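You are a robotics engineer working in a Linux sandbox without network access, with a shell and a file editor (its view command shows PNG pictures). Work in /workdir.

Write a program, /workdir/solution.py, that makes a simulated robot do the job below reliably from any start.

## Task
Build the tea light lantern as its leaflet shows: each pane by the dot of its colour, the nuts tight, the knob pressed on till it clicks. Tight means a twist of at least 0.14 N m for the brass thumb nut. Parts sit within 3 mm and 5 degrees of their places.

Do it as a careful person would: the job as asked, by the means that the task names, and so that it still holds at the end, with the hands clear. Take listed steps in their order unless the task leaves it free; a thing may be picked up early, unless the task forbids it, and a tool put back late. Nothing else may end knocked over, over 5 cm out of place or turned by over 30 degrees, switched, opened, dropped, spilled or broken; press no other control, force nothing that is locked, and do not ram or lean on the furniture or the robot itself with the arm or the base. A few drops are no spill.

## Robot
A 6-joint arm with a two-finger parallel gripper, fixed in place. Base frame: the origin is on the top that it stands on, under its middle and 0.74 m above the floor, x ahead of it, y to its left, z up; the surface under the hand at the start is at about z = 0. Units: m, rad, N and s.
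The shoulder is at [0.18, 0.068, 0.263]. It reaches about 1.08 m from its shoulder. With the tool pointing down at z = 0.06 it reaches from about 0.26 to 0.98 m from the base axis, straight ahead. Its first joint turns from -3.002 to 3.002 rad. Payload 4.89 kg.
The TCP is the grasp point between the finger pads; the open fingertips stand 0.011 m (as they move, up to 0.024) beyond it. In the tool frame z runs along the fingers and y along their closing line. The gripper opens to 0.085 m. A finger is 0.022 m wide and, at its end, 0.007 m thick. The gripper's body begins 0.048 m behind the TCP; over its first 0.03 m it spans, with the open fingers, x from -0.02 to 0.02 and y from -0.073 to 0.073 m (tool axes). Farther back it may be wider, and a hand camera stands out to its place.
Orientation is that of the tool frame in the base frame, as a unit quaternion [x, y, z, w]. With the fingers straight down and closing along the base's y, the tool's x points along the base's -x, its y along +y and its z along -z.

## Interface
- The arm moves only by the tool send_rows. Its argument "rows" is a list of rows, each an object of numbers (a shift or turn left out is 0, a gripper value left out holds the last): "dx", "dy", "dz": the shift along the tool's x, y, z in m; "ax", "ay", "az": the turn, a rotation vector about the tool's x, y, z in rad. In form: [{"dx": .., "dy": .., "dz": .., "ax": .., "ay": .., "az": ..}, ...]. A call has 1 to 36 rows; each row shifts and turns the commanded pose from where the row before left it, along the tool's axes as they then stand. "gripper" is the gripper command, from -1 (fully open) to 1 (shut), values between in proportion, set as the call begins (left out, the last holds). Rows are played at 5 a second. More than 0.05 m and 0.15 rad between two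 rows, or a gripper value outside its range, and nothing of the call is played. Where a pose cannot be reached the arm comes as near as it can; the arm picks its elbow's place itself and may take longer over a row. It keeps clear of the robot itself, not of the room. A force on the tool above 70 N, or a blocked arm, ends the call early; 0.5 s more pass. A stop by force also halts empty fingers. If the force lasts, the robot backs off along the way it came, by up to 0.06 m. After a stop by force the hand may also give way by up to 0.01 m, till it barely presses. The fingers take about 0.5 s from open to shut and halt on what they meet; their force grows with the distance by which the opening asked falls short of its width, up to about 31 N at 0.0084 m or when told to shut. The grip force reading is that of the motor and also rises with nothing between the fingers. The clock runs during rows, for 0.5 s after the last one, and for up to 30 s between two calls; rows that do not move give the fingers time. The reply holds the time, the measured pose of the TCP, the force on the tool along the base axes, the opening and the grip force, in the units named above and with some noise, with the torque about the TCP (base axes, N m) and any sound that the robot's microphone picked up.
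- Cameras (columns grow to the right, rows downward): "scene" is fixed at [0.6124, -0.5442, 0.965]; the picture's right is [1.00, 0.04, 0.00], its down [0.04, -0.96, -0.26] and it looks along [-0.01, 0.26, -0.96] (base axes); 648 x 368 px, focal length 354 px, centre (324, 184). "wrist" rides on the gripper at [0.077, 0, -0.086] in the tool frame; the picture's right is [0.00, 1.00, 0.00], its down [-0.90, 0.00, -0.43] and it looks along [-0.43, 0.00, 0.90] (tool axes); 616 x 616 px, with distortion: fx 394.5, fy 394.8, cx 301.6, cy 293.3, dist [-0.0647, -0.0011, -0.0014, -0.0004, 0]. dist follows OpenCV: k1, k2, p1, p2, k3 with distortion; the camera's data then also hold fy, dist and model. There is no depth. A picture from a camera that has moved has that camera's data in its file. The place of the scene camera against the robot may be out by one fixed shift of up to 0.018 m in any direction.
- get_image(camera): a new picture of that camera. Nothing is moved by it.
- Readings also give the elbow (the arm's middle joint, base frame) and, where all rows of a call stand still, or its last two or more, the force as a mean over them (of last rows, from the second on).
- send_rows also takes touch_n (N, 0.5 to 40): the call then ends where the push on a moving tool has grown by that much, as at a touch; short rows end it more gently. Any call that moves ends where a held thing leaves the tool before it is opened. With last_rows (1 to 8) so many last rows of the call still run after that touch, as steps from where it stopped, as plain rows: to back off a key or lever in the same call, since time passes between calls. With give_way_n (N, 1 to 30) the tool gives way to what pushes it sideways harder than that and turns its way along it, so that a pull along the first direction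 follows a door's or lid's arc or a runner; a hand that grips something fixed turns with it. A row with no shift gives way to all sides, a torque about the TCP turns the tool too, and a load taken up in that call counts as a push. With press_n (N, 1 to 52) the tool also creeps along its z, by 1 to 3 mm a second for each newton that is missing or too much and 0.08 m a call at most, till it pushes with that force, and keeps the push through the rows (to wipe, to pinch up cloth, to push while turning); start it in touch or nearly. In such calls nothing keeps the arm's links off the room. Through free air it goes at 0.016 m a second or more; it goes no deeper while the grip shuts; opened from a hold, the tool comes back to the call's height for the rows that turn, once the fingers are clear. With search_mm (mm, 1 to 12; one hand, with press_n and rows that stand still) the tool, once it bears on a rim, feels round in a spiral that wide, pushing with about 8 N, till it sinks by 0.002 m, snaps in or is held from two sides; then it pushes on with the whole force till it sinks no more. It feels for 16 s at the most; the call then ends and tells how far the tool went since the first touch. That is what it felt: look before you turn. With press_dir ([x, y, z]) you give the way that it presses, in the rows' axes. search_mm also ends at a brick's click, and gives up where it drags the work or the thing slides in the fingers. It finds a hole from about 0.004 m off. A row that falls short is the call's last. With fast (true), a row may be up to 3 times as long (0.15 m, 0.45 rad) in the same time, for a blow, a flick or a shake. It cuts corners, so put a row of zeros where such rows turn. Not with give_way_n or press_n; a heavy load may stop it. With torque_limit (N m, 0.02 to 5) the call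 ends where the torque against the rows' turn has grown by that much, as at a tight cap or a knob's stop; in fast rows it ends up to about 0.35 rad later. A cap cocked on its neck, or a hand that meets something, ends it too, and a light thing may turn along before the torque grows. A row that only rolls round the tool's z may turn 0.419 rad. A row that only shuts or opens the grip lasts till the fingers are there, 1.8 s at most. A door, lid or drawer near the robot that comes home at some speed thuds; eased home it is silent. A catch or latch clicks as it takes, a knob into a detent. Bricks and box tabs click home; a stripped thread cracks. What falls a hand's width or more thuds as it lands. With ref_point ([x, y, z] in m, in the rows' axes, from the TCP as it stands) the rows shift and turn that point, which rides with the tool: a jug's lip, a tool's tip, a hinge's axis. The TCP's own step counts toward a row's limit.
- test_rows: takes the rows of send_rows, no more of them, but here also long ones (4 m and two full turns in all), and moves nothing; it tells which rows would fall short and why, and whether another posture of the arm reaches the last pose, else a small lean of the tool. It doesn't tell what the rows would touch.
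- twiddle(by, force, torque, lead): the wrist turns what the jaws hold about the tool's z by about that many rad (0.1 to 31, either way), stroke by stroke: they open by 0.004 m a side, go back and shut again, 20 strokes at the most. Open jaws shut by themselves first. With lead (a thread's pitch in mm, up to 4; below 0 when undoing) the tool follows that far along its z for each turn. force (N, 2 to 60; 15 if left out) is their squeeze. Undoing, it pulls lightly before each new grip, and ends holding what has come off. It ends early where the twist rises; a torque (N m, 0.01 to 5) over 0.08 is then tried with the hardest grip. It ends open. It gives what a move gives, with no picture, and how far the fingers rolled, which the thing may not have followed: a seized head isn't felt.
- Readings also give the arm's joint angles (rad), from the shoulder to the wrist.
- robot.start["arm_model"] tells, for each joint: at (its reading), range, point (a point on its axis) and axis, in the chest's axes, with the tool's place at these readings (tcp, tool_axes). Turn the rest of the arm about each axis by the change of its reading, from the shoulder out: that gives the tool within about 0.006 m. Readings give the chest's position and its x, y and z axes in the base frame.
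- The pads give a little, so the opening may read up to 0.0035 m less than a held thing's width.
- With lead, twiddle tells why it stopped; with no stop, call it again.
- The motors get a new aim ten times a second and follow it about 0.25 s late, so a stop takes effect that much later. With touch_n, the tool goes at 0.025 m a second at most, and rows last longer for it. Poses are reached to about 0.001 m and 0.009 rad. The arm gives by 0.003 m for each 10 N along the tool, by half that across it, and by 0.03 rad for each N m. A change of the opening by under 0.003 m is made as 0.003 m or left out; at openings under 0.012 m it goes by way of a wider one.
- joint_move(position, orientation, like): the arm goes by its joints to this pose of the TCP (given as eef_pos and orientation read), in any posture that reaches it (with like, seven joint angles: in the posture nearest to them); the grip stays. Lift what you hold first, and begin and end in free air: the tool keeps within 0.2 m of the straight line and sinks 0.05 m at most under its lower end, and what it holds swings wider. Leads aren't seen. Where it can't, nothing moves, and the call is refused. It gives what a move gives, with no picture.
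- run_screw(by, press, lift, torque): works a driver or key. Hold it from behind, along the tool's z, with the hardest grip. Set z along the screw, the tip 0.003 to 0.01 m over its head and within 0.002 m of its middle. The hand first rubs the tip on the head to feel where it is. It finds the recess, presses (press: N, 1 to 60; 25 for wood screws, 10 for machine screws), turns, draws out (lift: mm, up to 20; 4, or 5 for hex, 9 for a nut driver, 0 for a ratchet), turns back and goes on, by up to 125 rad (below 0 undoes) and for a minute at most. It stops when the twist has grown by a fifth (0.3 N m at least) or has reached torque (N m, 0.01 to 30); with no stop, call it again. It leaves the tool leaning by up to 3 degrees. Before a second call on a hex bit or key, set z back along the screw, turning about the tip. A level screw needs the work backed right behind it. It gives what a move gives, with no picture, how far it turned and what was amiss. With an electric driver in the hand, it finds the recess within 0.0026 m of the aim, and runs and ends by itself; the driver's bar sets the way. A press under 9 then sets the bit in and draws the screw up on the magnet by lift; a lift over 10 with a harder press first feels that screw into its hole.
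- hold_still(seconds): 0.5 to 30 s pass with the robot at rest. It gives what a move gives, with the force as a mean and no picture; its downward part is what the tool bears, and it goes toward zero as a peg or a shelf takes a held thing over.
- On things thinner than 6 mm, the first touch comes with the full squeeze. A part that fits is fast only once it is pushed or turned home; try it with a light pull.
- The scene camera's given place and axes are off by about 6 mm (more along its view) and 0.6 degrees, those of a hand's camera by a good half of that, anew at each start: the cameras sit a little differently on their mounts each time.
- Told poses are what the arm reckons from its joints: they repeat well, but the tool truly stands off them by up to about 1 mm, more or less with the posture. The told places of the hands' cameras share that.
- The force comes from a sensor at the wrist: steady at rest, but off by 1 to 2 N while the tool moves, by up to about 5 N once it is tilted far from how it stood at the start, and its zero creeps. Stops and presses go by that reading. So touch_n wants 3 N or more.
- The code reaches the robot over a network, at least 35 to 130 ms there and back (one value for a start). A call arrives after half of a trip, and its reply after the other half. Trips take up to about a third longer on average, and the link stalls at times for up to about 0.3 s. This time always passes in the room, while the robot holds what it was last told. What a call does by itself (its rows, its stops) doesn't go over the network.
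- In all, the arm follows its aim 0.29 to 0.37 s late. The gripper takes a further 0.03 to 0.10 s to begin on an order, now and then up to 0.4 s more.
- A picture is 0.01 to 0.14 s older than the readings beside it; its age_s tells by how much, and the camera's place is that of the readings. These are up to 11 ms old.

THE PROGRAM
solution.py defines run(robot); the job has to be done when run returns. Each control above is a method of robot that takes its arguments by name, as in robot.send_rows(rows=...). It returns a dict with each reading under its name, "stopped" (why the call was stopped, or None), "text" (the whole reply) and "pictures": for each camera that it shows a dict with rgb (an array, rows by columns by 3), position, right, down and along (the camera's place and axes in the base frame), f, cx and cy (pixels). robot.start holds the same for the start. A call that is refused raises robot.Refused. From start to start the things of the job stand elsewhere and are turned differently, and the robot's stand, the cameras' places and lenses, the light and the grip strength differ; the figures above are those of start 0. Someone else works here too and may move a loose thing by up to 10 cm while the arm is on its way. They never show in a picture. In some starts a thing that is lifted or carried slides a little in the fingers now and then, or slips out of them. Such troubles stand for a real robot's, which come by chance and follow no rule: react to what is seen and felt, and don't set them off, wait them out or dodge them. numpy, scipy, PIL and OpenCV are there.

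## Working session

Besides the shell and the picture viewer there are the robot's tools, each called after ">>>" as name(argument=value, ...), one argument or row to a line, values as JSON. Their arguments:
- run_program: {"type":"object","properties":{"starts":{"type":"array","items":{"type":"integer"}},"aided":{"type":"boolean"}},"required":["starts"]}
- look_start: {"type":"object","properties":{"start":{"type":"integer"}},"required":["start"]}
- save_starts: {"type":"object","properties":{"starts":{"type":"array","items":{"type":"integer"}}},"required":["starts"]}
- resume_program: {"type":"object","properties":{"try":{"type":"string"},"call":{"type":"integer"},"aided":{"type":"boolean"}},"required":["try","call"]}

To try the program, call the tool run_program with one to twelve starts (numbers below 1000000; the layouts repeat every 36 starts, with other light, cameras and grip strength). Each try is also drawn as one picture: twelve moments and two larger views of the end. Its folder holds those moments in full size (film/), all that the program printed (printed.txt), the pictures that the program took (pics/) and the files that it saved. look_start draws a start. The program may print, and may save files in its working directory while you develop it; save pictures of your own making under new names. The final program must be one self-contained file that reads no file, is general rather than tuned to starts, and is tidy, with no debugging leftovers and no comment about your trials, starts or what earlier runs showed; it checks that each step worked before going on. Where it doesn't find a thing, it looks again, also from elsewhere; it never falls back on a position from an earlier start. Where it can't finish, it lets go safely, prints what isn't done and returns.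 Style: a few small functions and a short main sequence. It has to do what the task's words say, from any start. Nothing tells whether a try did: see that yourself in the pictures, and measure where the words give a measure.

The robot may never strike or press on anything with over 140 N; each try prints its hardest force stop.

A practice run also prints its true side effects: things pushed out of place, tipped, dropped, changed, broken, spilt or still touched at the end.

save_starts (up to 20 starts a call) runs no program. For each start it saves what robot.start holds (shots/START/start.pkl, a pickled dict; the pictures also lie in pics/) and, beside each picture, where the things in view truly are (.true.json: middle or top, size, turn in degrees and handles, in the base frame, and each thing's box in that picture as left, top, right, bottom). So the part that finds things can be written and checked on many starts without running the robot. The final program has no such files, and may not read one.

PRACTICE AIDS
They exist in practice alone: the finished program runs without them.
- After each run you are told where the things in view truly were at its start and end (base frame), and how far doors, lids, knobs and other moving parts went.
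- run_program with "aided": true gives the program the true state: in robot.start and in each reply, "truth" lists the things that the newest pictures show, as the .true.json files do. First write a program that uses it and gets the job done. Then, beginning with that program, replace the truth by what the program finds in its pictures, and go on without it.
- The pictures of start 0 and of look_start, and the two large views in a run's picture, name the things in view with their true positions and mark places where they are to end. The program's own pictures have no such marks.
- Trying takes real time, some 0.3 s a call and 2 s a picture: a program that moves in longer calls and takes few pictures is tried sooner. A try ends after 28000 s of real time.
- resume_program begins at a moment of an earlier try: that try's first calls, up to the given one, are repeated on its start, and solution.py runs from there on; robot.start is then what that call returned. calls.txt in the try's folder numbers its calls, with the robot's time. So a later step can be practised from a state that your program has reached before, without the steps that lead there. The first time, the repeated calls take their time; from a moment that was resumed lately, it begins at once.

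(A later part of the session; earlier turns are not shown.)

View /workdir/v/scene0.png

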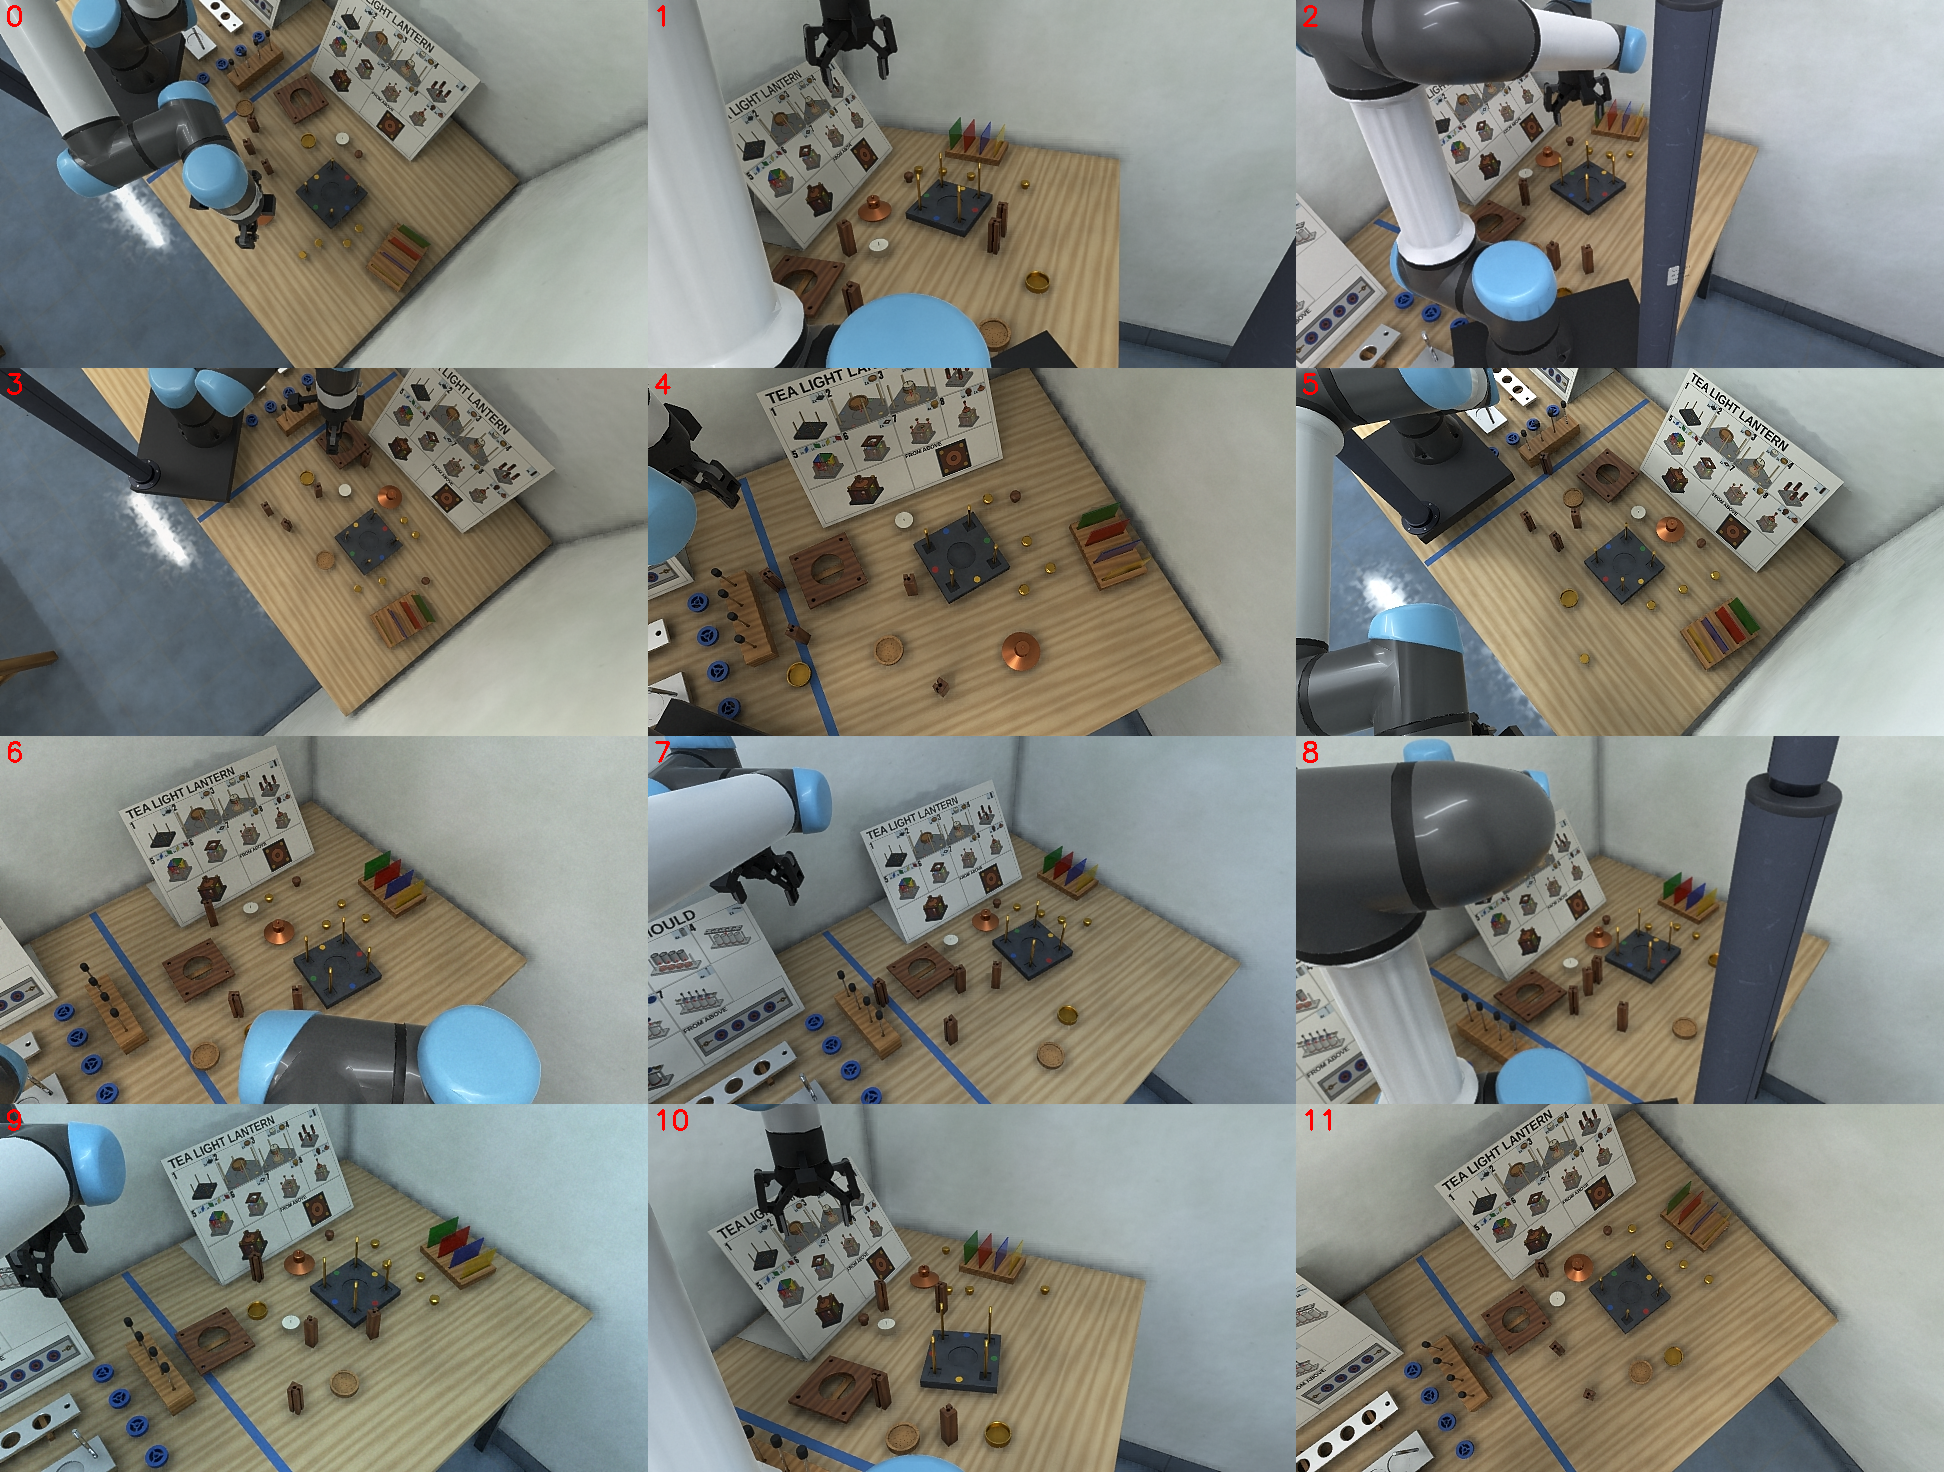

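View /workdir/v/wrist0.png

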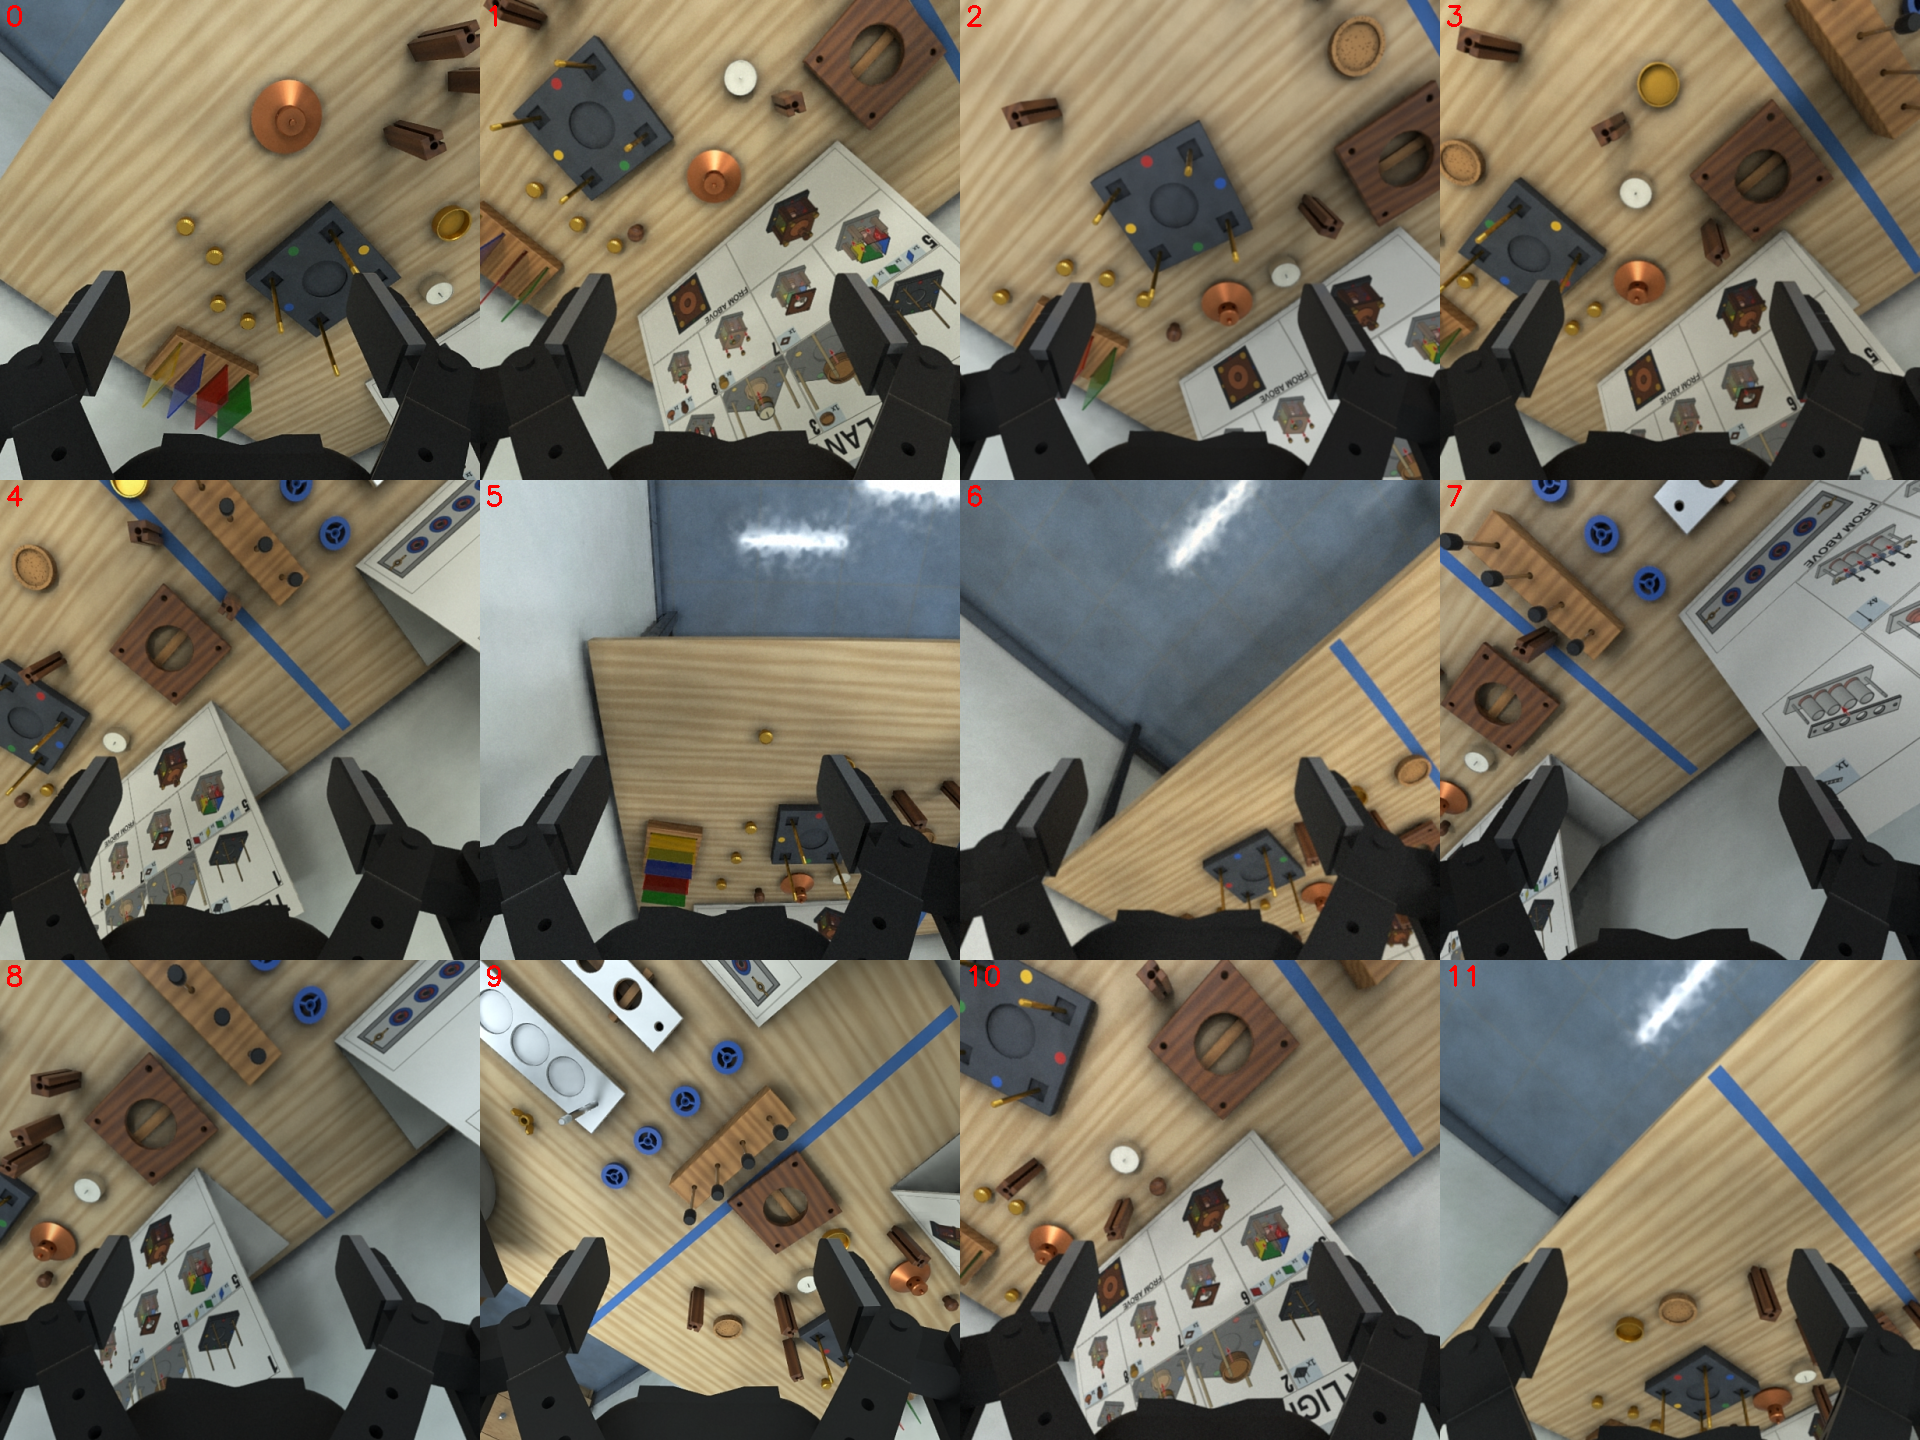

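View /workdir/v/scene1.png

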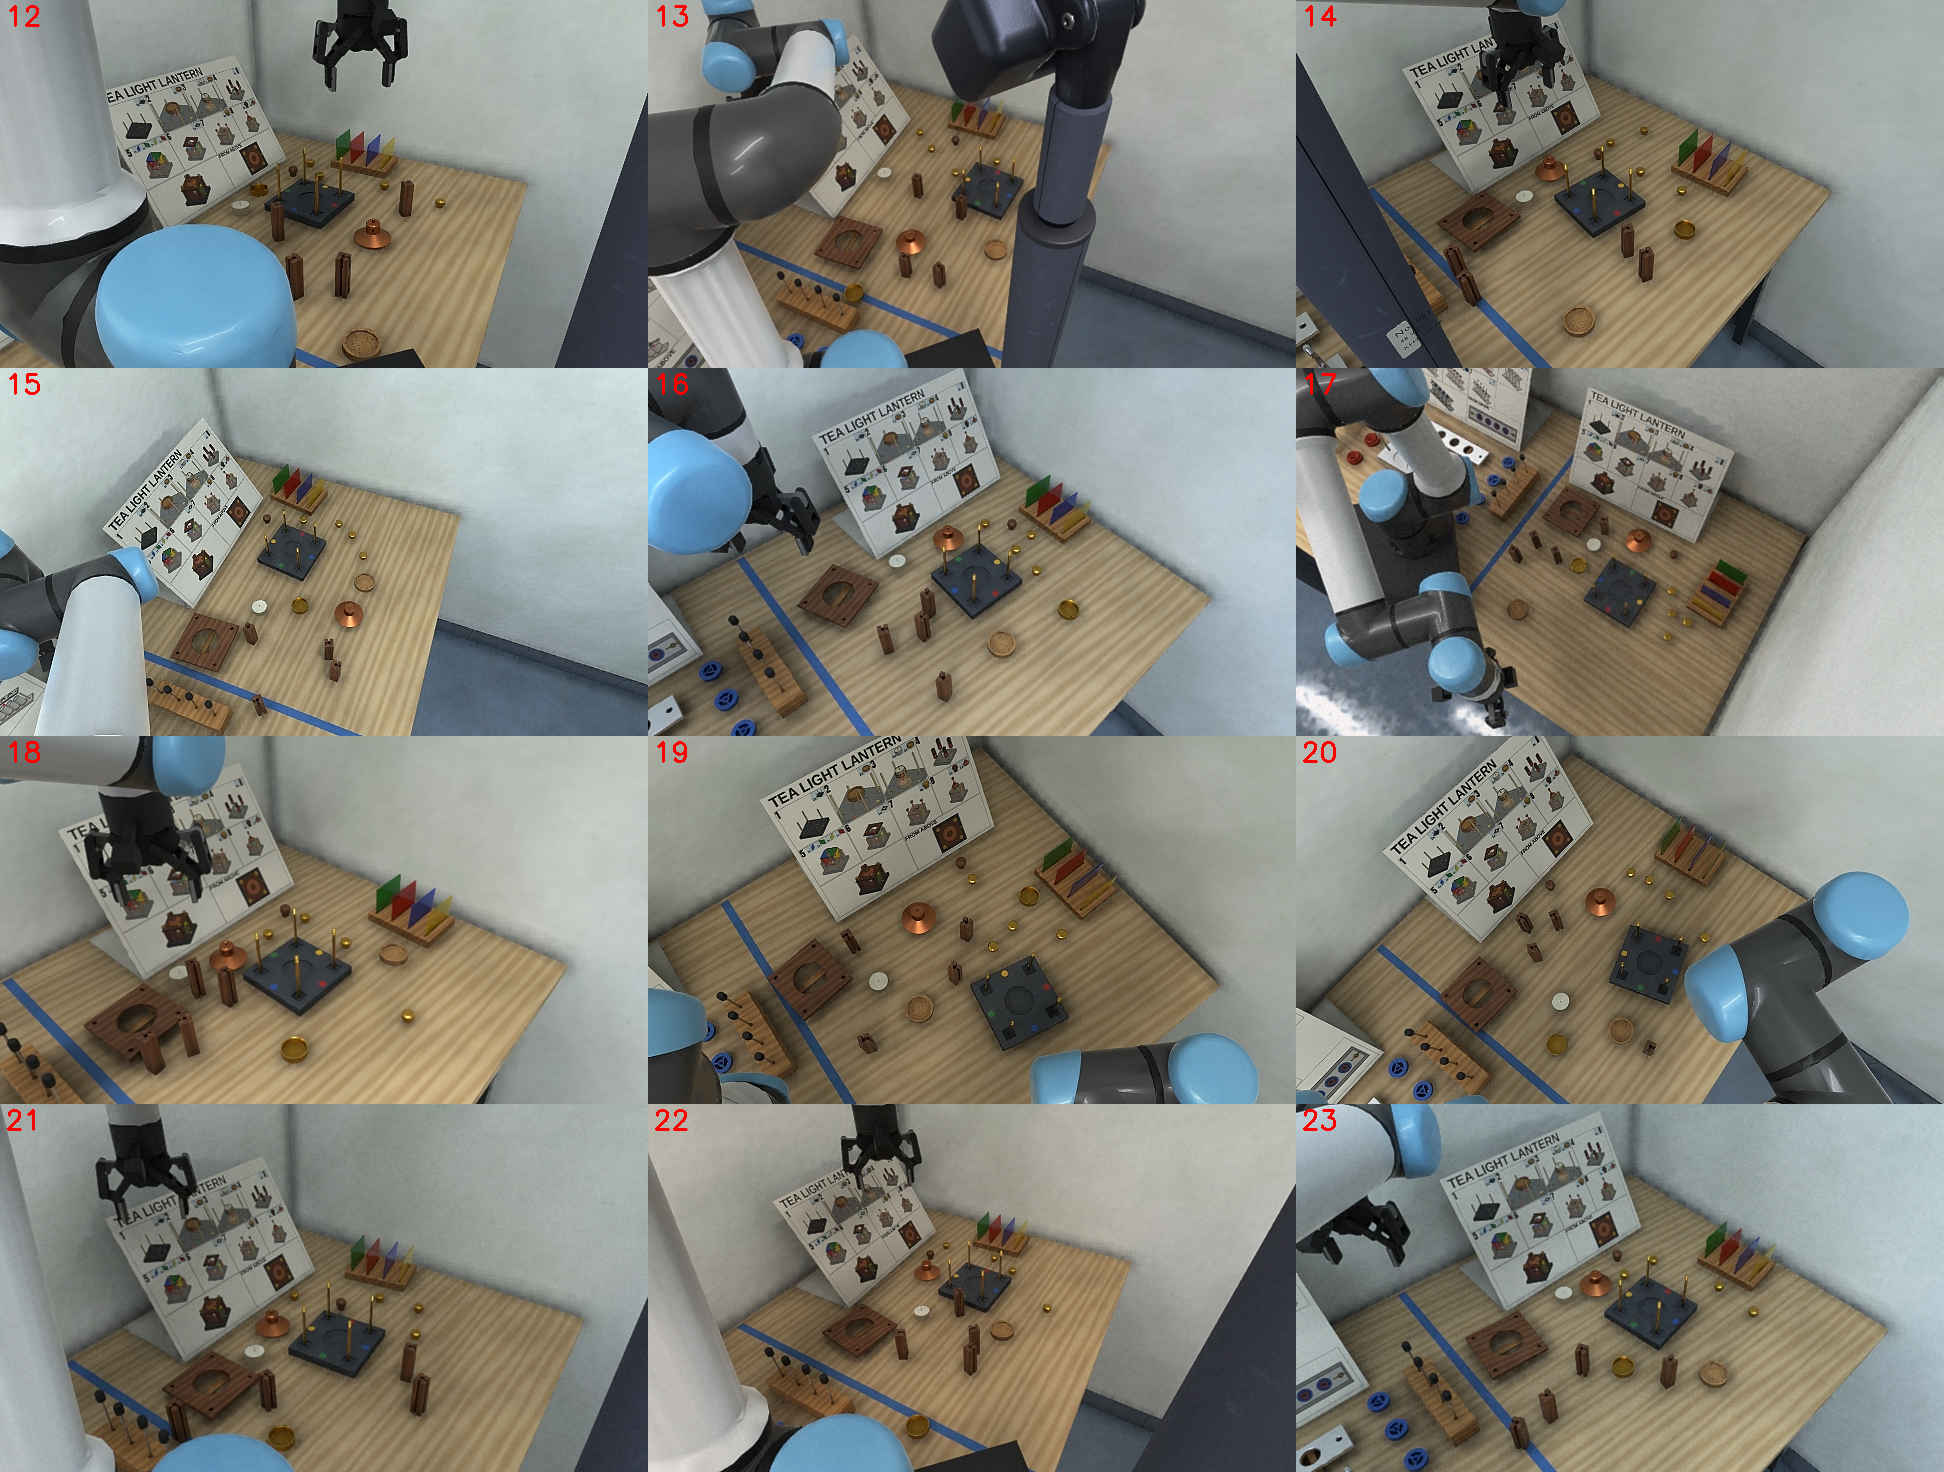

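View /workdir/v/scene2.png

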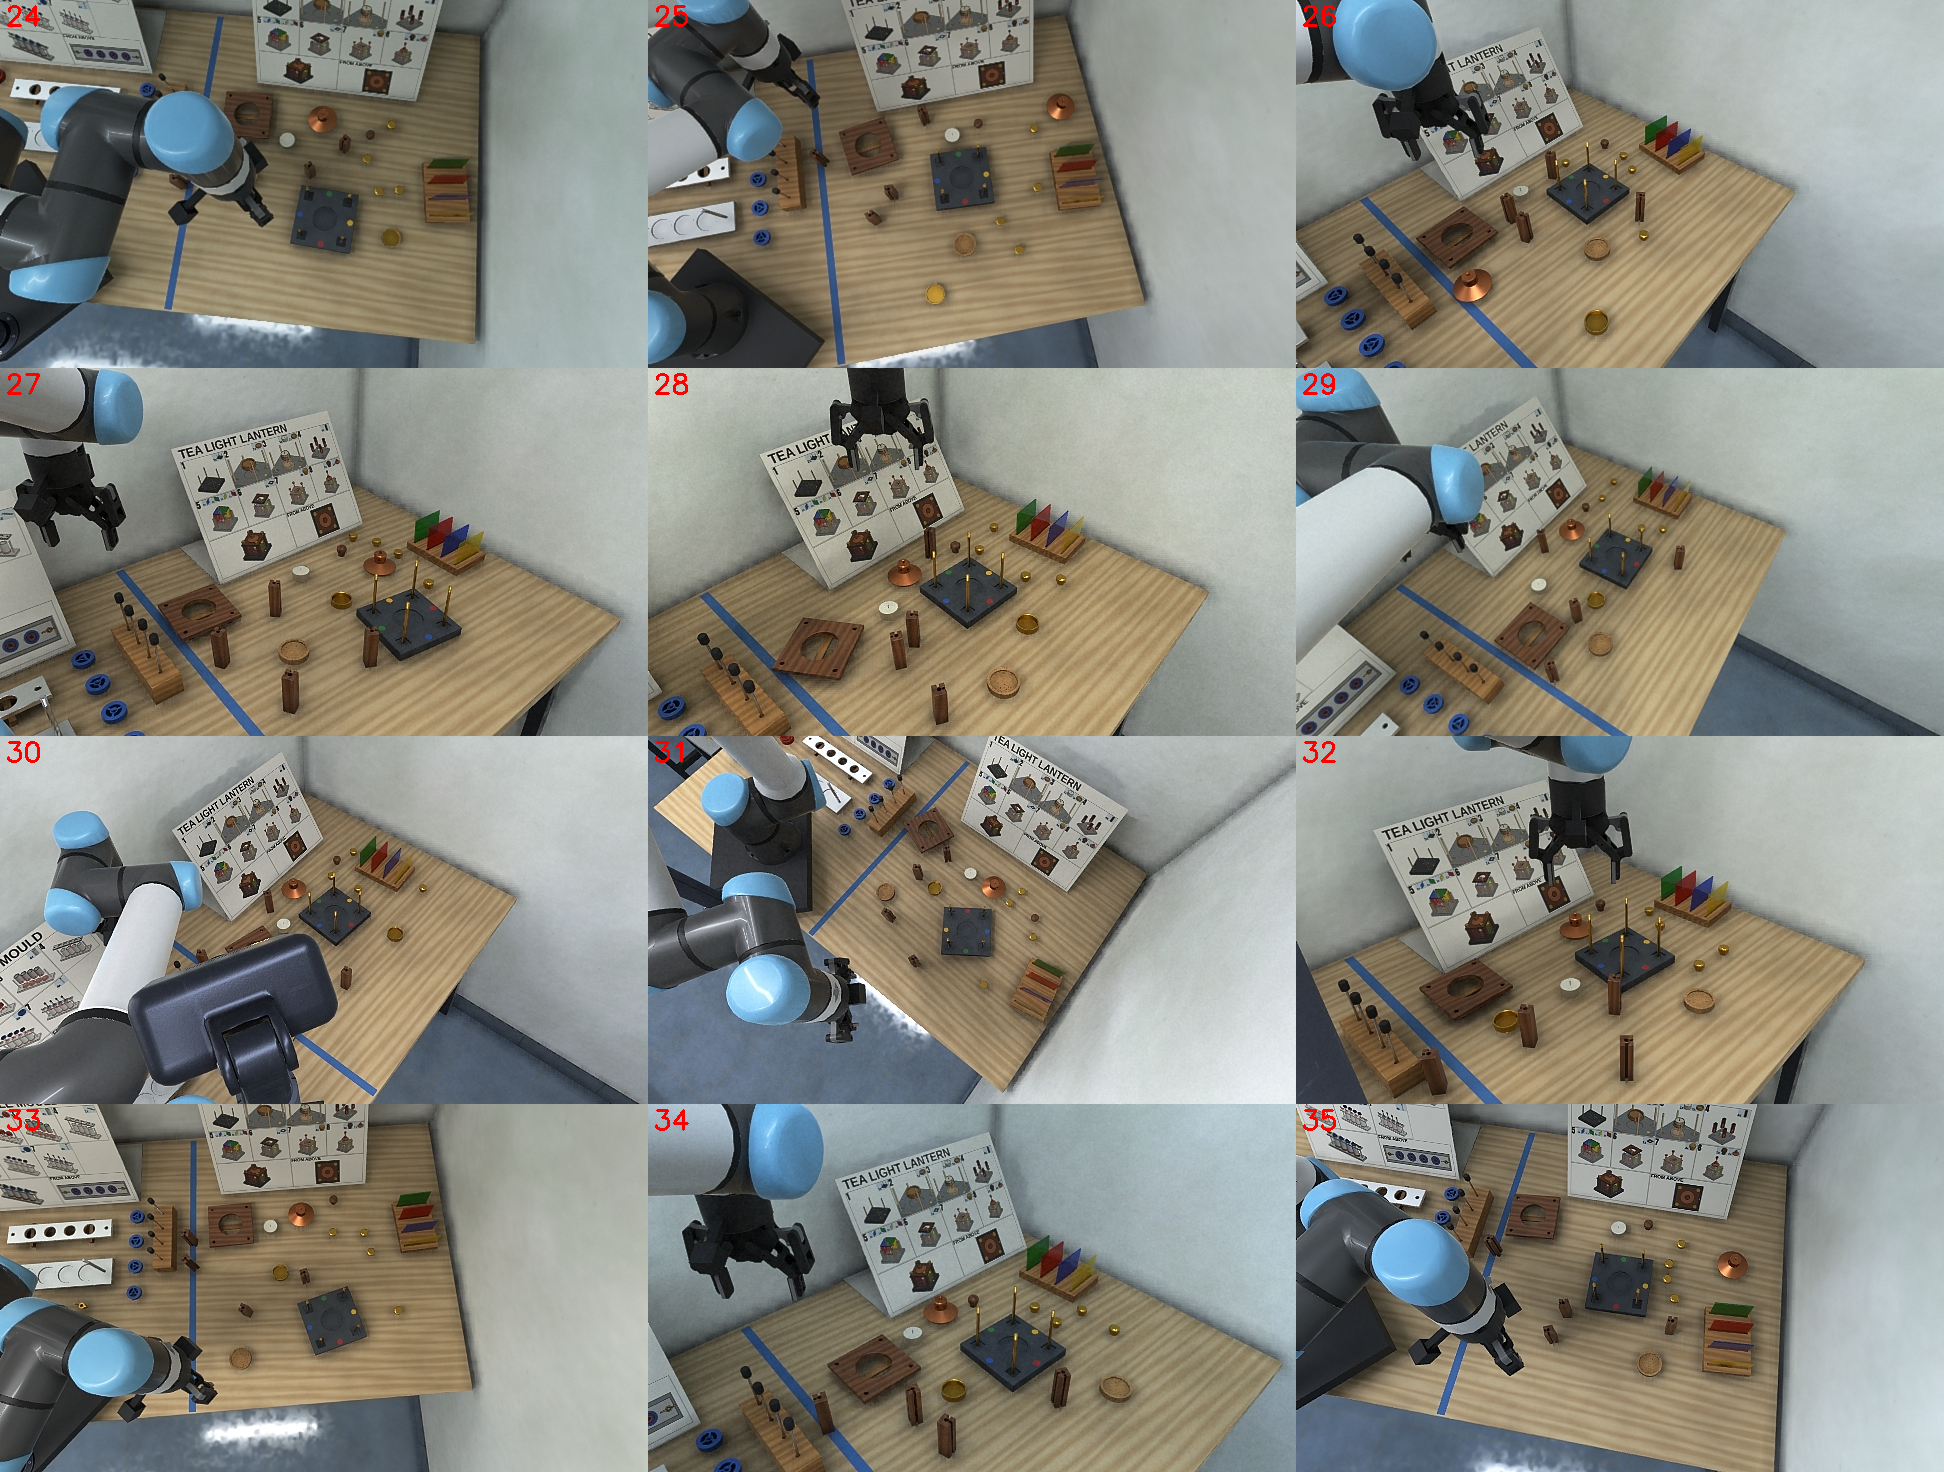

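```bash
cd /workdir && cat > tab.py <<'E'
import json,numpy as np,collections
names=collections.Counter()
sizes={}
for s in range(36):
    T={}
    for c in ('scene','wrist'):
        for t in json.load(open(f'shots/{s}/pics/000_{c}.true.json'))['things']:
            T[(t['name'],tuple(t['centre']))]=t
    for t in T.values():
        names[t['name']]+=1; sizes.setdefault(t['name'],set()).add((tuple(t['size']),tuple(t['foot_top_z'])))
    g=lambda n:[(t['centre'][:2],t['yaw']) for t in T.values() if t['name']==n]
    print(s,len(T),'base',g('slate lantern base'),'red',g('red pane'),'frame',g('top frame'))
print(names)
for k,v in sizes.items(): print(k,v)
E
python3 tab.py
```

```text
0 16 base [([0.609, -0.309], 137.0)] red [([0.805, -0.458], -35.0)] frame [([0.504, -0.021], -54.0)]
1 16 base [([0.569, -0.275], -55.0)] red [([0.78, -0.441], -47.0)] frame [([0.488, 0.067], -39.0)]
2 16 base [([0.536, -0.245], -62.0)] red [([0.783, -0.397], -35.0)] frame [([0.476, 0.023], -52.0)]
3 16 base [([0.562, -0.272], 134.0)] red [([0.695, -0.472], -54.0)] frame [([0.454, 0.026], -45.0)]
4 16 base [([0.583, -0.227], -129.0)] red [([0.717, -0.493], -50.0)] frame [([0.465, 0.015], -44.0)]
5 16 base [([0.215, -0.563], -91.0)] red [([0.285, -0.843], -101.0)] frame [([0.357, -0.341], -86.0)]
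6 16 base [([0.619, -0.477], 37.0)] red [([0.892, -0.586], -49.0)] frame [([0.588, -0.168], -49.0)]
7 16 base [([0.667, -0.357], -53.0)] red [([0.97, -0.463], -43.0)] frame [([0.578, -0.091], -45.0)]
8 16 base [([0.629, -0.255], -45.0)] red [([0.85, -0.418], -51.0)] frame [([0.525, 0.037], -50.0)]
9 16 base [([0.325, 0.711], 46.0)] red [([0.55, 0.846], 35.0)] frame [([0.043, 0.55], 40.0)]
10 16 base [([0.486, -0.198], 152.0)] red [([0.797, -0.383], -46.0)] frame [([0.502, 0.043], -43.0)]
11 16 base [([0.7, -0.396], -45.0)] red [([0.931, -0.528], -37.0)] frame [([0.603, -0.132], -46.0)]
12 16 base [([0.665, -0.235], -49.0)] red [([0.845, -0.412], -44.0)] frame [([0.515, -0.019], -55.0)]
13 16 base [([0.548, -0.402], 41.0)] red [([0.831, -0.461], -43.0)] frame [([0.511, -0.021], -41.0)]
14 16 base [([0.203, -0.642], -98.0)] red [([0.107, -0.894], -84.0)] frame [([0.346, -0.427], -85.0)]
15 16 base [([0.771, -0.32], 39.0)] red [([0.987, -0.41], -54.0)] frame [([0.602, -0.026], -42.0)]
16 16 base [([0.635, -0.329], -47.0)] red [([0.862, -0.501], -45.0)] frame [([0.571, -0.04], -22.0)]
17 16 base [([0.553, -0.254], -45.0)] red [([0.823, -0.308], -48.0)] frame [([0.472, 0.016], -45.0)]
18 16 base [([0.629, -0.255], -45.0)] red [([0.794, -0.487], -46.0)] frame [([0.532, 0.017], -40.0)]
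19 16 base [([0.494, -0.333], 34.0)] red [([0.796, -0.414], -43.0)] frame [([0.484, 0.088], -37.0)]
20 16 base [([0.506, -0.293], 62.0)] red [([0.786, -0.425], -42.0)] frame [([0.487, 0.094], -48.0)]
21 16 base [([0.589, -0.195], 51.0)] red [([0.849, -0.336], -35.0)] frame [([0.508, 0.051], -45.0)]
22 16 base [([0.634, -0.297], 43.0)] red [([0.84, -0.424], -43.0)] frame [([0.553, 0.009], -53.0)]
23 16 base [([0.636, -0.268], 54.0)] red [([0.812, -0.452], -38.0)] frame [([0.529, 0.022], -50.0)]
24 16 base [([0.604, -0.404], -49.0)] red [([0.89, -0.523], -39.0)] frame [([0.62, -0.068], -43.0)]
25 16 base [([0.625, -0.243], -48.0)] red [([0.802, -0.463], -49.0)] frame [([0.562, 0.001], -36.0)]
26 16 base [([0.643, -0.326], -48.0)] red [([0.808, -0.545], -52.0)] frame [([0.519, -0.041], -43.0)]
27 16 base [([0.621, -0.415], 35.0)] red [([0.905, -0.499], -45.0)] frame [([0.603, -0.007], -49.0)]
28 16 base [([0.64, -0.331], -49.0)] red [([0.826, -0.515], -41.0)] frame [([0.497, -0.056], -12.0)]
29 16 base [([0.626, -0.345], -43.0)] red [([0.835, -0.516], -44.0)] frame [([0.446, -0.107], -47.0)]
30 16 base [([0.689, -0.311], -51.0)] red [([0.861, -0.468], -43.0)] frame [([0.589, -0.087], -59.0)]
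31 16 base [([0.582, -0.321], 170.0)] red [([0.771, -0.499], -35.0)] frame [([0.505, 0.031], -67.0)]
32 16 base [([0.596, -0.317], -51.0)] red [([0.814, -0.472], -42.0)] frame [([0.508, -0.02], -45.0)]
33 16 base [([0.626, -0.487], -30.0)] red [([1.001, -0.473], -42.0)] frame [([0.648, -0.098], -43.0)]
34 16 base [([0.69, -0.327], -46.0)] red [([0.957, -0.423], -40.0)] frame [([0.626, -0.071], -45.0)]
35 16 base [([0.642, -0.345], -43.0)] red [([0.777, -0.583], -41.0)] frame [([0.566, -0.064], -40.0)]
Counter({'grooved post': 143, 'brass thumb nut': 74, 'slate lantern base': 36, 'tea light holder': 36, 'white tea light': 36, 'red pane': 36, 'yellow pane': 36, 'green pane': 36, 'blue pane': 36, 'top frame': 36, 'copper vent cowl': 36, 'cork coaster': 35})
slate lantern base {((0.144, 0.144, 0.112), (0.0, 0.112))}
cork coaster {((0.056, 0.056, 0.013), (0.0, 0.013))}
tea light holder {((0.044, 0.044, 0.013), (0.0, 0.013))}
white tea light {((0.038, 0.038, 0.028), (0.0, 0.028))}
grooved post {((0.02, 0.02, 0.078), (0.0, 0.078))}
red pane {((0.084, 0.003, 0.072), (0.006, 0.078))}
yellow pane {((0.084, 0.003, 0.072), (0.006, 0.078))}
green pane {((0.084, 0.003, 0.072), (0.006, 0.078))}
blue pane {((0.084, 0.003, 0.072), (0.006, 0.078))}
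top frame {((0.122, 0.122, 0.01), (0.012, 0.022))}
copper vent cowl {((0.074, 0.074, 0.05), (0.0, 0.05))}
brass thumb nut {((0.022, 0.022, 0.018), (0.0, 0.018))}
```

```bash
cd /workdir && cat > lib0.py <<'E'
import numpy as np, cv2, time, pickle
from scipy.spatial.transform import Rotation as Rot
CAM_P=np.array([0.077,0,-0.086])
def down(yaw):
    c,s=np.cos(yaw),np.sin(yaw)
    return np.array([[-c,-s,0],[-s,c,0],[0,0,-1.0]])
class Arm:
    def __init__(s,robot):
        s.r=robot; s.take(robot.start); s.n=0
    def take(s,rep):
        s.rep=rep; s.p=np.array(rep['eef_pos'],float); s.R=Rot.from_quat(rep['orientation']).as_matrix(); return rep
    def rows(s,p,R,step=0.04,turn=0.12):
        d=np.array(p)-s.p; w=Rot.from_matrix(s.R.T@R).as_rotvec()
        n=int(max(1,np.ceil(np.linalg.norm(d)/step),np.ceil(np.linalg.norm(w)/turn)))
        out=[];Rc=s.R
        for i in range(n):
            l=Rc.T@d/n
            out.append(dict(dx=l[0],dy=l[1],dz=l[2],ax=w[0]/n,ay=w[1]/n,az=w[2]/n))
            Rc=Rc@Rot.from_rotvec(w/n).as_matrix()
        return [{k:float(v) for k,v in r.items()} for r in out]
    def go(s,p,R=None,step=0.04,turn=0.12,v=True,**kw):
        R=s.R if R is None else R
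        rows=s.rows(p,R,step,turn)
        for i in range(0,len(rows),36):
            t=time.time()
            rep=s.take(s.r.send_rows(rows=rows[i:i+36],**kw))
            if rep['stopped']: break
        if v: print('go',np.round(p,4),'err mm',np.round((s.p-p)*1e3,2),'rot',np.round(Rot.from_matrix(s.R@R.T).as_rotvec(),4),'F',rep['ft_force'],'T',rep['ft_torque'],'gap',rep['finger_gap'],rep['grasp_force'],'t',rep['t'],rep['stopped'],list(rep.get('pictures',{})),'real %.1f'%(time.time()-t))
        return rep
    def grip(s,g,n=1):
        rep=s.take(s.r.send_rows(rows=[{'dx':0}]*n,gripper=g)); print('grip',g,rep['text'].replace('\n','|')[:600]); return rep
    def pic(s,name=None,cam='wrist'):
        rep=s.r.get_image(camera=cam)
        if 'eef_pos' in rep: s.take(rep)
        P=rep['pictures'][cam]
        if name:
            pickle.dump(dict(P,eef=s.p,R=s.R,truth=rep.get('truth')),open(name+'.pkl','wb'))
        return P
def look_pose(cam,target,up=(0,0,1)):
    "tool pose for camera at cam looking at target, picture's up toward 'up'"
    al=np.array(target,float)-cam; al/=np.linalg.norm(al)
    ri=np.cross(al,up); ri/=np.linalg.norm(ri); dn=np.cross(al,ri)
    C=np.array([[0,1,0],[-0.9031,0,-0.4294],[-0.4294,0,0.9031]]).T
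    R=np.array([ri,dn,al]).T@C.T
    return np.array(cam)-R@CAM_P,R
E
cat lib0.py > solution.py; cat >> solution.py <<'E'
def run(robot):
    a=Arm(robot)
    print([m for m in dir(robot) if not m.startswith('_')])
    rep=a.go(np.array([0.55,-0.25,0.36]),down(np.radians(45)))
    print(rep.keys()); print(rep['text'])
    rep=robot.get_image(camera='wrist'); print(rep.keys()); print(rep['text'])
    rep=a.go(np.array([0.55,-0.25,0.36]),down(np.radians(45)))
    a.pic('a')
    rep=a.go(np.array([0.55,-0.25,0.36]),down(np.radians(135)))
    a.pic('b')
    p,R=look_pose(np.array([0.58,-0.2,0.36]),[0.78,0,0.12])
    rows=a.rows(p,R)
    print(robot.test_rows(rows=rows))
    rep=a.go(p,R)
    print(rep['text'])
    a.pic('c')
E
```

```text
(no output)
```

>>> run_program(
  starts=[0],
  aided=true,
)

```text
start 0: the program ran to its end; ended at 8 s after 9 calls; force stops 0; side effects: none; picture: runs/004_start0/film.png
truly, at the start (base frame, m): slate lantern base middle [0.609, -0.309, 0.056], turned 137.0 degrees; cork coaster middle [0.335, -0.056, 0.007], turned 75.0 degrees; tea light holder middle [0.534, -0.153, 0.007], turned 152.0 degrees; white tea light middle [0.633, -0.145, 0.014], turned -136.0 degrees; grooved post middle [0.375, -0.122, 0.039], turned 179.0 degrees; grooved post middle [0.37, -0.192, 0.039], turned -74.0 degrees; grooved post middle [0.342, -0.241, 0.039], turned -51.0 degrees; grooved post middle [0.427, -0.25, 0.039], turned -60.0 degrees; red pane middle [0.805, -0.458, 0.042], turned -35.0 degrees; yellow pane middle [0.758, -0.527, 0.042], turned -35.0 degrees; green pane middle [0.828, -0.425, 0.042], turned -35.0 degrees; blue pane middle [0.781, -0.494, 0.042], turned -35.0 degrees; top frame middle [0.504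, -0.021, 0.017], turned -54.0 degrees; copper vent cowl middle [0.415, -0.372, 0.025], turned -25.0 degrees; brass thumb nut middle [0.539, -0.484, 0.009], turned 177.0 degrees; brass thumb nut middle [0.58, -0.45, 0.009], turned -155.0 degrees
truly, at the end (base frame, m): slate lantern base middle [0.609, -0.309, 0.056], turned 137.0 degrees; cork coaster middle [0.335, -0.056, 0.007], turned 75.0 degrees; tea light holder middle [0.534, -0.153, 0.007], turned 152.0 degrees; white tea light middle [0.633, -0.145, 0.014], turned -136.0 degrees; grooved post middle [0.375, -0.122, 0.039], turned 179.0 degrees; grooved post middle [0.37, -0.192, 0.039], turned -74.0 degrees; grooved post middle [0.342, -0.241, 0.039], turned -51.0 degrees; grooved post middle [0.427, -0.25, 0.039], turned -60.0 degrees; red pane middle [0.805, -0.458, 0.042], turned -35.0 degrees; yellow pane middle [0.758, -0.527, 0.042], turned -35.0 degrees; green pane middle [0.828, -0.425, 0.042], turned -35.0 degrees; blue pane middle [0.781, -0.494, 0.042], turned -35.0 degrees; top frame middle [0.504, -0.021, 0.017], turned -54.0 degrees; copper vent cowl middle [0.415, -0.372, 0.025], turned -25.0 degrees; brass thumb nut middle [0.539, -0.484, 0.009], turned 177.0 degrees; brass thumb nut middle [0.58, -0.45, 0.009], turned -155.0 degrees
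oot_top_z': [0.0, 0.028]}, {'name': 'grooved post', 'centre': [0.375, -0.122, 0.039], 'size': [0.02, 0.02, 0.078], 'yaw': 179.0, 'tilt': 0, 'foot_top_z': [0.0, 0.078]}, {'name': 'grooved post', 'centre': [0.37, -0.192, 0.039], 'size': [0.02, 0.02, 0.078], 'yaw': -74.0, 'tilt': 0, 'foot_top_z': [0.0, 0.078]}, {'name': 'grooved post', 'centre': [0.342, -0.241, 0.039], 'size': [0.02, 0.02, 0.078], 'yaw': -51.0, 'tilt': 0, 'foot_top_z': [0.0, 0.078]}, {'name': 'grooved post', 'centre': [0.427, -0.25, 0.039], 'size': [0.02, 0.02, 0.078], 'yaw': -60.0, 'tilt': 0, 'foot_top_z': [0.0, 0.078]}, {'name': 'red pane', 'centre': [0.805, -0.458, 0.042], 'size': [0.084, 0.003, 0.072], 'yaw': -35.0, 'tilt': 3, 'foot_top_z': [0.006, 0.078]}, {'name': 'yellow pane', 'centre': [0.758, -0.527, 0.042], 'size': [0.084, 0.003, 0.072], 'yaw': -35.0, 'tilt': 3, 'foot_top_z': [0.006, 0.078]}, {'name': 'green pane', 'centre': [0.828, -0.425, 0.042], 'size': [0.084, 0.003, 0.072], 'yaw': -35.0, 'tilt': 3, 'foot_top_z': [0.006, 0.078]}, {'name': 'blue pane', 'centre': [0.781, -0.494, 0.042], 'size': [0.084, 0.003, 0.072], 'yaw': -35.0, 'tilt': 3, 'foot_top_z': [0.006, 0.078]}, {'name': 'top frame', 'centre': [0.504, -0.021, 0.017], 'size': [0.122, 0.122, 0.01], 'yaw': -54.0, 'tilt': 0, 'foot_top_z': [0.012, 0.022]}, {'name': 'copper vent cowl', 'centre': [0.415, -0.372, 0.025], 'size': [0.074, 0.074, 0.05], 'yaw': -25.0, 'tilt': 0, 'foot_top_z': [0.0, 0.05]}, {'name': 'brass thumb nut', 'centre': [0.539, -0.484, 0.009], 'size': [0.022, 0.022, 0.018], 'yaw': 177.0, 'tilt': 0, 'foot_top_z': [0.0, 0.018]}, {'name': 'brass thumb nut', 'centre': [0.58, -0.45, 0.009], 'size': [0.022, 0.022, 0.018], 'yaw': -155.0, 'tilt': 0, 'foot_top_z': [0.0, 0.018]}], 'pictures': {}}
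go [ 0.6248 -0.1552  0.2635] err mm [-73.28 -93.68  96.51] rot [ 0.0082  1.4268 -1.3342] F [0.2, -0.4, 0.0] T [0.06, 0.03, 0.01] gap 0.085 0.0 t 8.2 None [] real 0.4
t: 8.2
eef_pos: [0.5515, -0.2489, 0.36]
orientation: [0.922, -0.388, 0.005, 0.002]
ft_force: [0.2, -0.4, 0.0]
ft_torque: [0.06, 0.03, 0.01]
finger_gap: 0.085
grasp_force: 0.0
joint angles: [-0.714, 0.117, 0.0, 1.67, 1.796, 1.571, -3.058]
elbow: [0.102, -0.0271, 0.685]
out of reach, approached as far as the arm can: row 1 (row 1: joint 6 at its end (1 is at the shoulder); short by 0.008 m and 0.122 rad)
joints allow a turn about the tool's z of: [6.109, 0.0]
chest position: [-0.0002, -0.0001, 0.2629]
chest axes: [[1.0, 0.0, 0.0], [0.0, 1.0, 0.0], [0.0, 0.0, 1.0]]
```

```bash
cd /workdir && ls -R runs/004_start0; cut -c1-600 runs/004_start0/printed.txt; cat runs/004_start0/calls.txt | cut -c1-300
```

```text
runs/004_start0:
a.pkl
b.pkl
c.pkl
calls.txt
film
film.png
pics
printed.txt
solution.py

runs/004_start0/film:
00_0s.png
01_0s.png
02_0s.png
03_7s.png
04_7s.png
05_7s.png
06_7s.png
07_7s.png
08_7s.png
09_8s.png
10_8s.png
11_8s.png

runs/004_start0/pics:
000_scene.json
000_scene.png
000_wrist.json
000_wrist.png
002_wrist.json
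002_wrist.png
004_wrist.json
004_wrist.png
007_wrist.json
007_wrist.png
010_wrist.json
010_wrist.png
['Refused', 'start']
go [ 0.55 -0.25  0.36] err mm [-0.5  0.9  0.5] rot [ 0.0011  0.0026 -0.0014] F [0.0, -0.1, -0.4] T [0.02, 0.0, 0.0] gap 0.085 0.1 t 2.3 None [] real 0.9
dict_keys(['stopped', 'text', 't', 'eef_pos', 'orientation', 'ft_force', 'ft_torque', 'finger_gap', 'grasp_force', 'joint angles', 'elbow', "joints allow a turn about the tool's z of", 'chest position', 'chest axes', 'truth', 'pictures'])
t: 2.3
eef_pos: [0.5495, -0.2491, 0.3605]
orientation: [-0.382, 0.924, 0.001, -0.001]
ft_force: [0.0, -0.1, -0.4]
ft_torque: [0.02, 0.0, 0.0]
finger_gap: 0.085
grasp_force: 0.1
joint angles: [-0.716, 0.119, 0.0, 1.665, 1.78, 1.573, -1.501]
elbow: [0.102, -0.027, 0.6851]
joints allow a turn about the tool's z of: [4.538, -1.396]
chest position: [-0.0002, -0.0001, 0.2629]
chest axes: [[1.0, 0.0001, 0.0], [-0.0001, 1.0, 0.0], [0.0, 0.0, 1.0]]
dict_keys(['stopped', 'text', 'taken', 'truth', 'pictures'])
taken
go [ 0.55 -0.25  0.36] err mm [ 0.5 -0.4  0.2] rot [ 0.0003  0.0045 -0.0014] F [-0.1, 0.0, 0.4] T [0.0, -0.02, 0.0] gap 0.085 0.1 t 3.4 None [] real 0.4
go [ 0.55 -0.25  0.36] err mm [1.5 1.  0. ] rot [-0.0075 -0.0077 -0.0094] F [0.0, -0.5, 0.0] T [0.06, 0.0, 0.01] gap 0.085 0.1 t 7.1 None [] real 1.5
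{'stopped': None, 'text': 'would fall short: row 1, 2, 3, 4, 5, 6, 7, 8, 9, 10, 11, 12, 13, 14, 15, 16, 17 (row 1: joint 6 at its end (1 is at the shoulder); short by 0.008 m and 0.122 rad; another posture of the arm reaches the last pose)', 'would fall short': 'row 1, 2, 3, 4, 5, 6, 7, 8, 9, 10, 11, 12, 13, 14, 15, 16, 17 (row 1: joint 6 at its end (1 is at the shoulder); short by 0.008 m and 0.122 rad; another posture of the arm reaches the last pose)', 'truth': [{'name': 'slate lantern base', 'centre': [0.609, -0.309, 0.056], 'size': [0.144, 0.144, 0.112], 'yaw': 137.0, 'tilt': 0, 'foot_top
go [ 0.6248 -0.1552  0.2635] err mm [-73.28 -93.68  96.51] rot [ 0.0082  1.4268 -1.3342] F [0.2, -0.4, 0.0] T [0.06, 0.03, 0.01] gap 0.085 0.0 t 8.2 None [] real 0.4
t: 8.2
eef_pos: [0.5515, -0.2489, 0.36]
orientation: [0.922, -0.388, 0.005, 0.002]
ft_force: [0.2, -0.4, 0.0]
ft_torque: [0.06, 0.03, 0.01]
finger_gap: 0.085
grasp_force: 0.0
joint angles: [-0.714, 0.117, 0.0, 1.67, 1.796, 1.571, -3.058]
elbow: [0.102, -0.0271, 0.685]
out of reach, approached as far as the arm can: row 1 (row 1: joint 6 at its end (1 is at the shoulder); short by 0.008 m and 0.122 rad)
joints allow a turn about the tool's z of: [6.109, 0.0]
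chest position: [-0.0002, -0.0001, 0.2629]
chest axes: [[1.0, 0.0, 0.0], [0.0, 1.0, 0.0], [0.0, 0.0, 1.0]]
1 2.3 s send_rows
2 2.4 s get_image
3 3.4 s send_rows
4 3.4 s get_image
5 7.1 s send_rows
6 7.2 s get_image
7 7.3 s test_rows
8 8.2 s send_rows
9 8.3 s get_image
```

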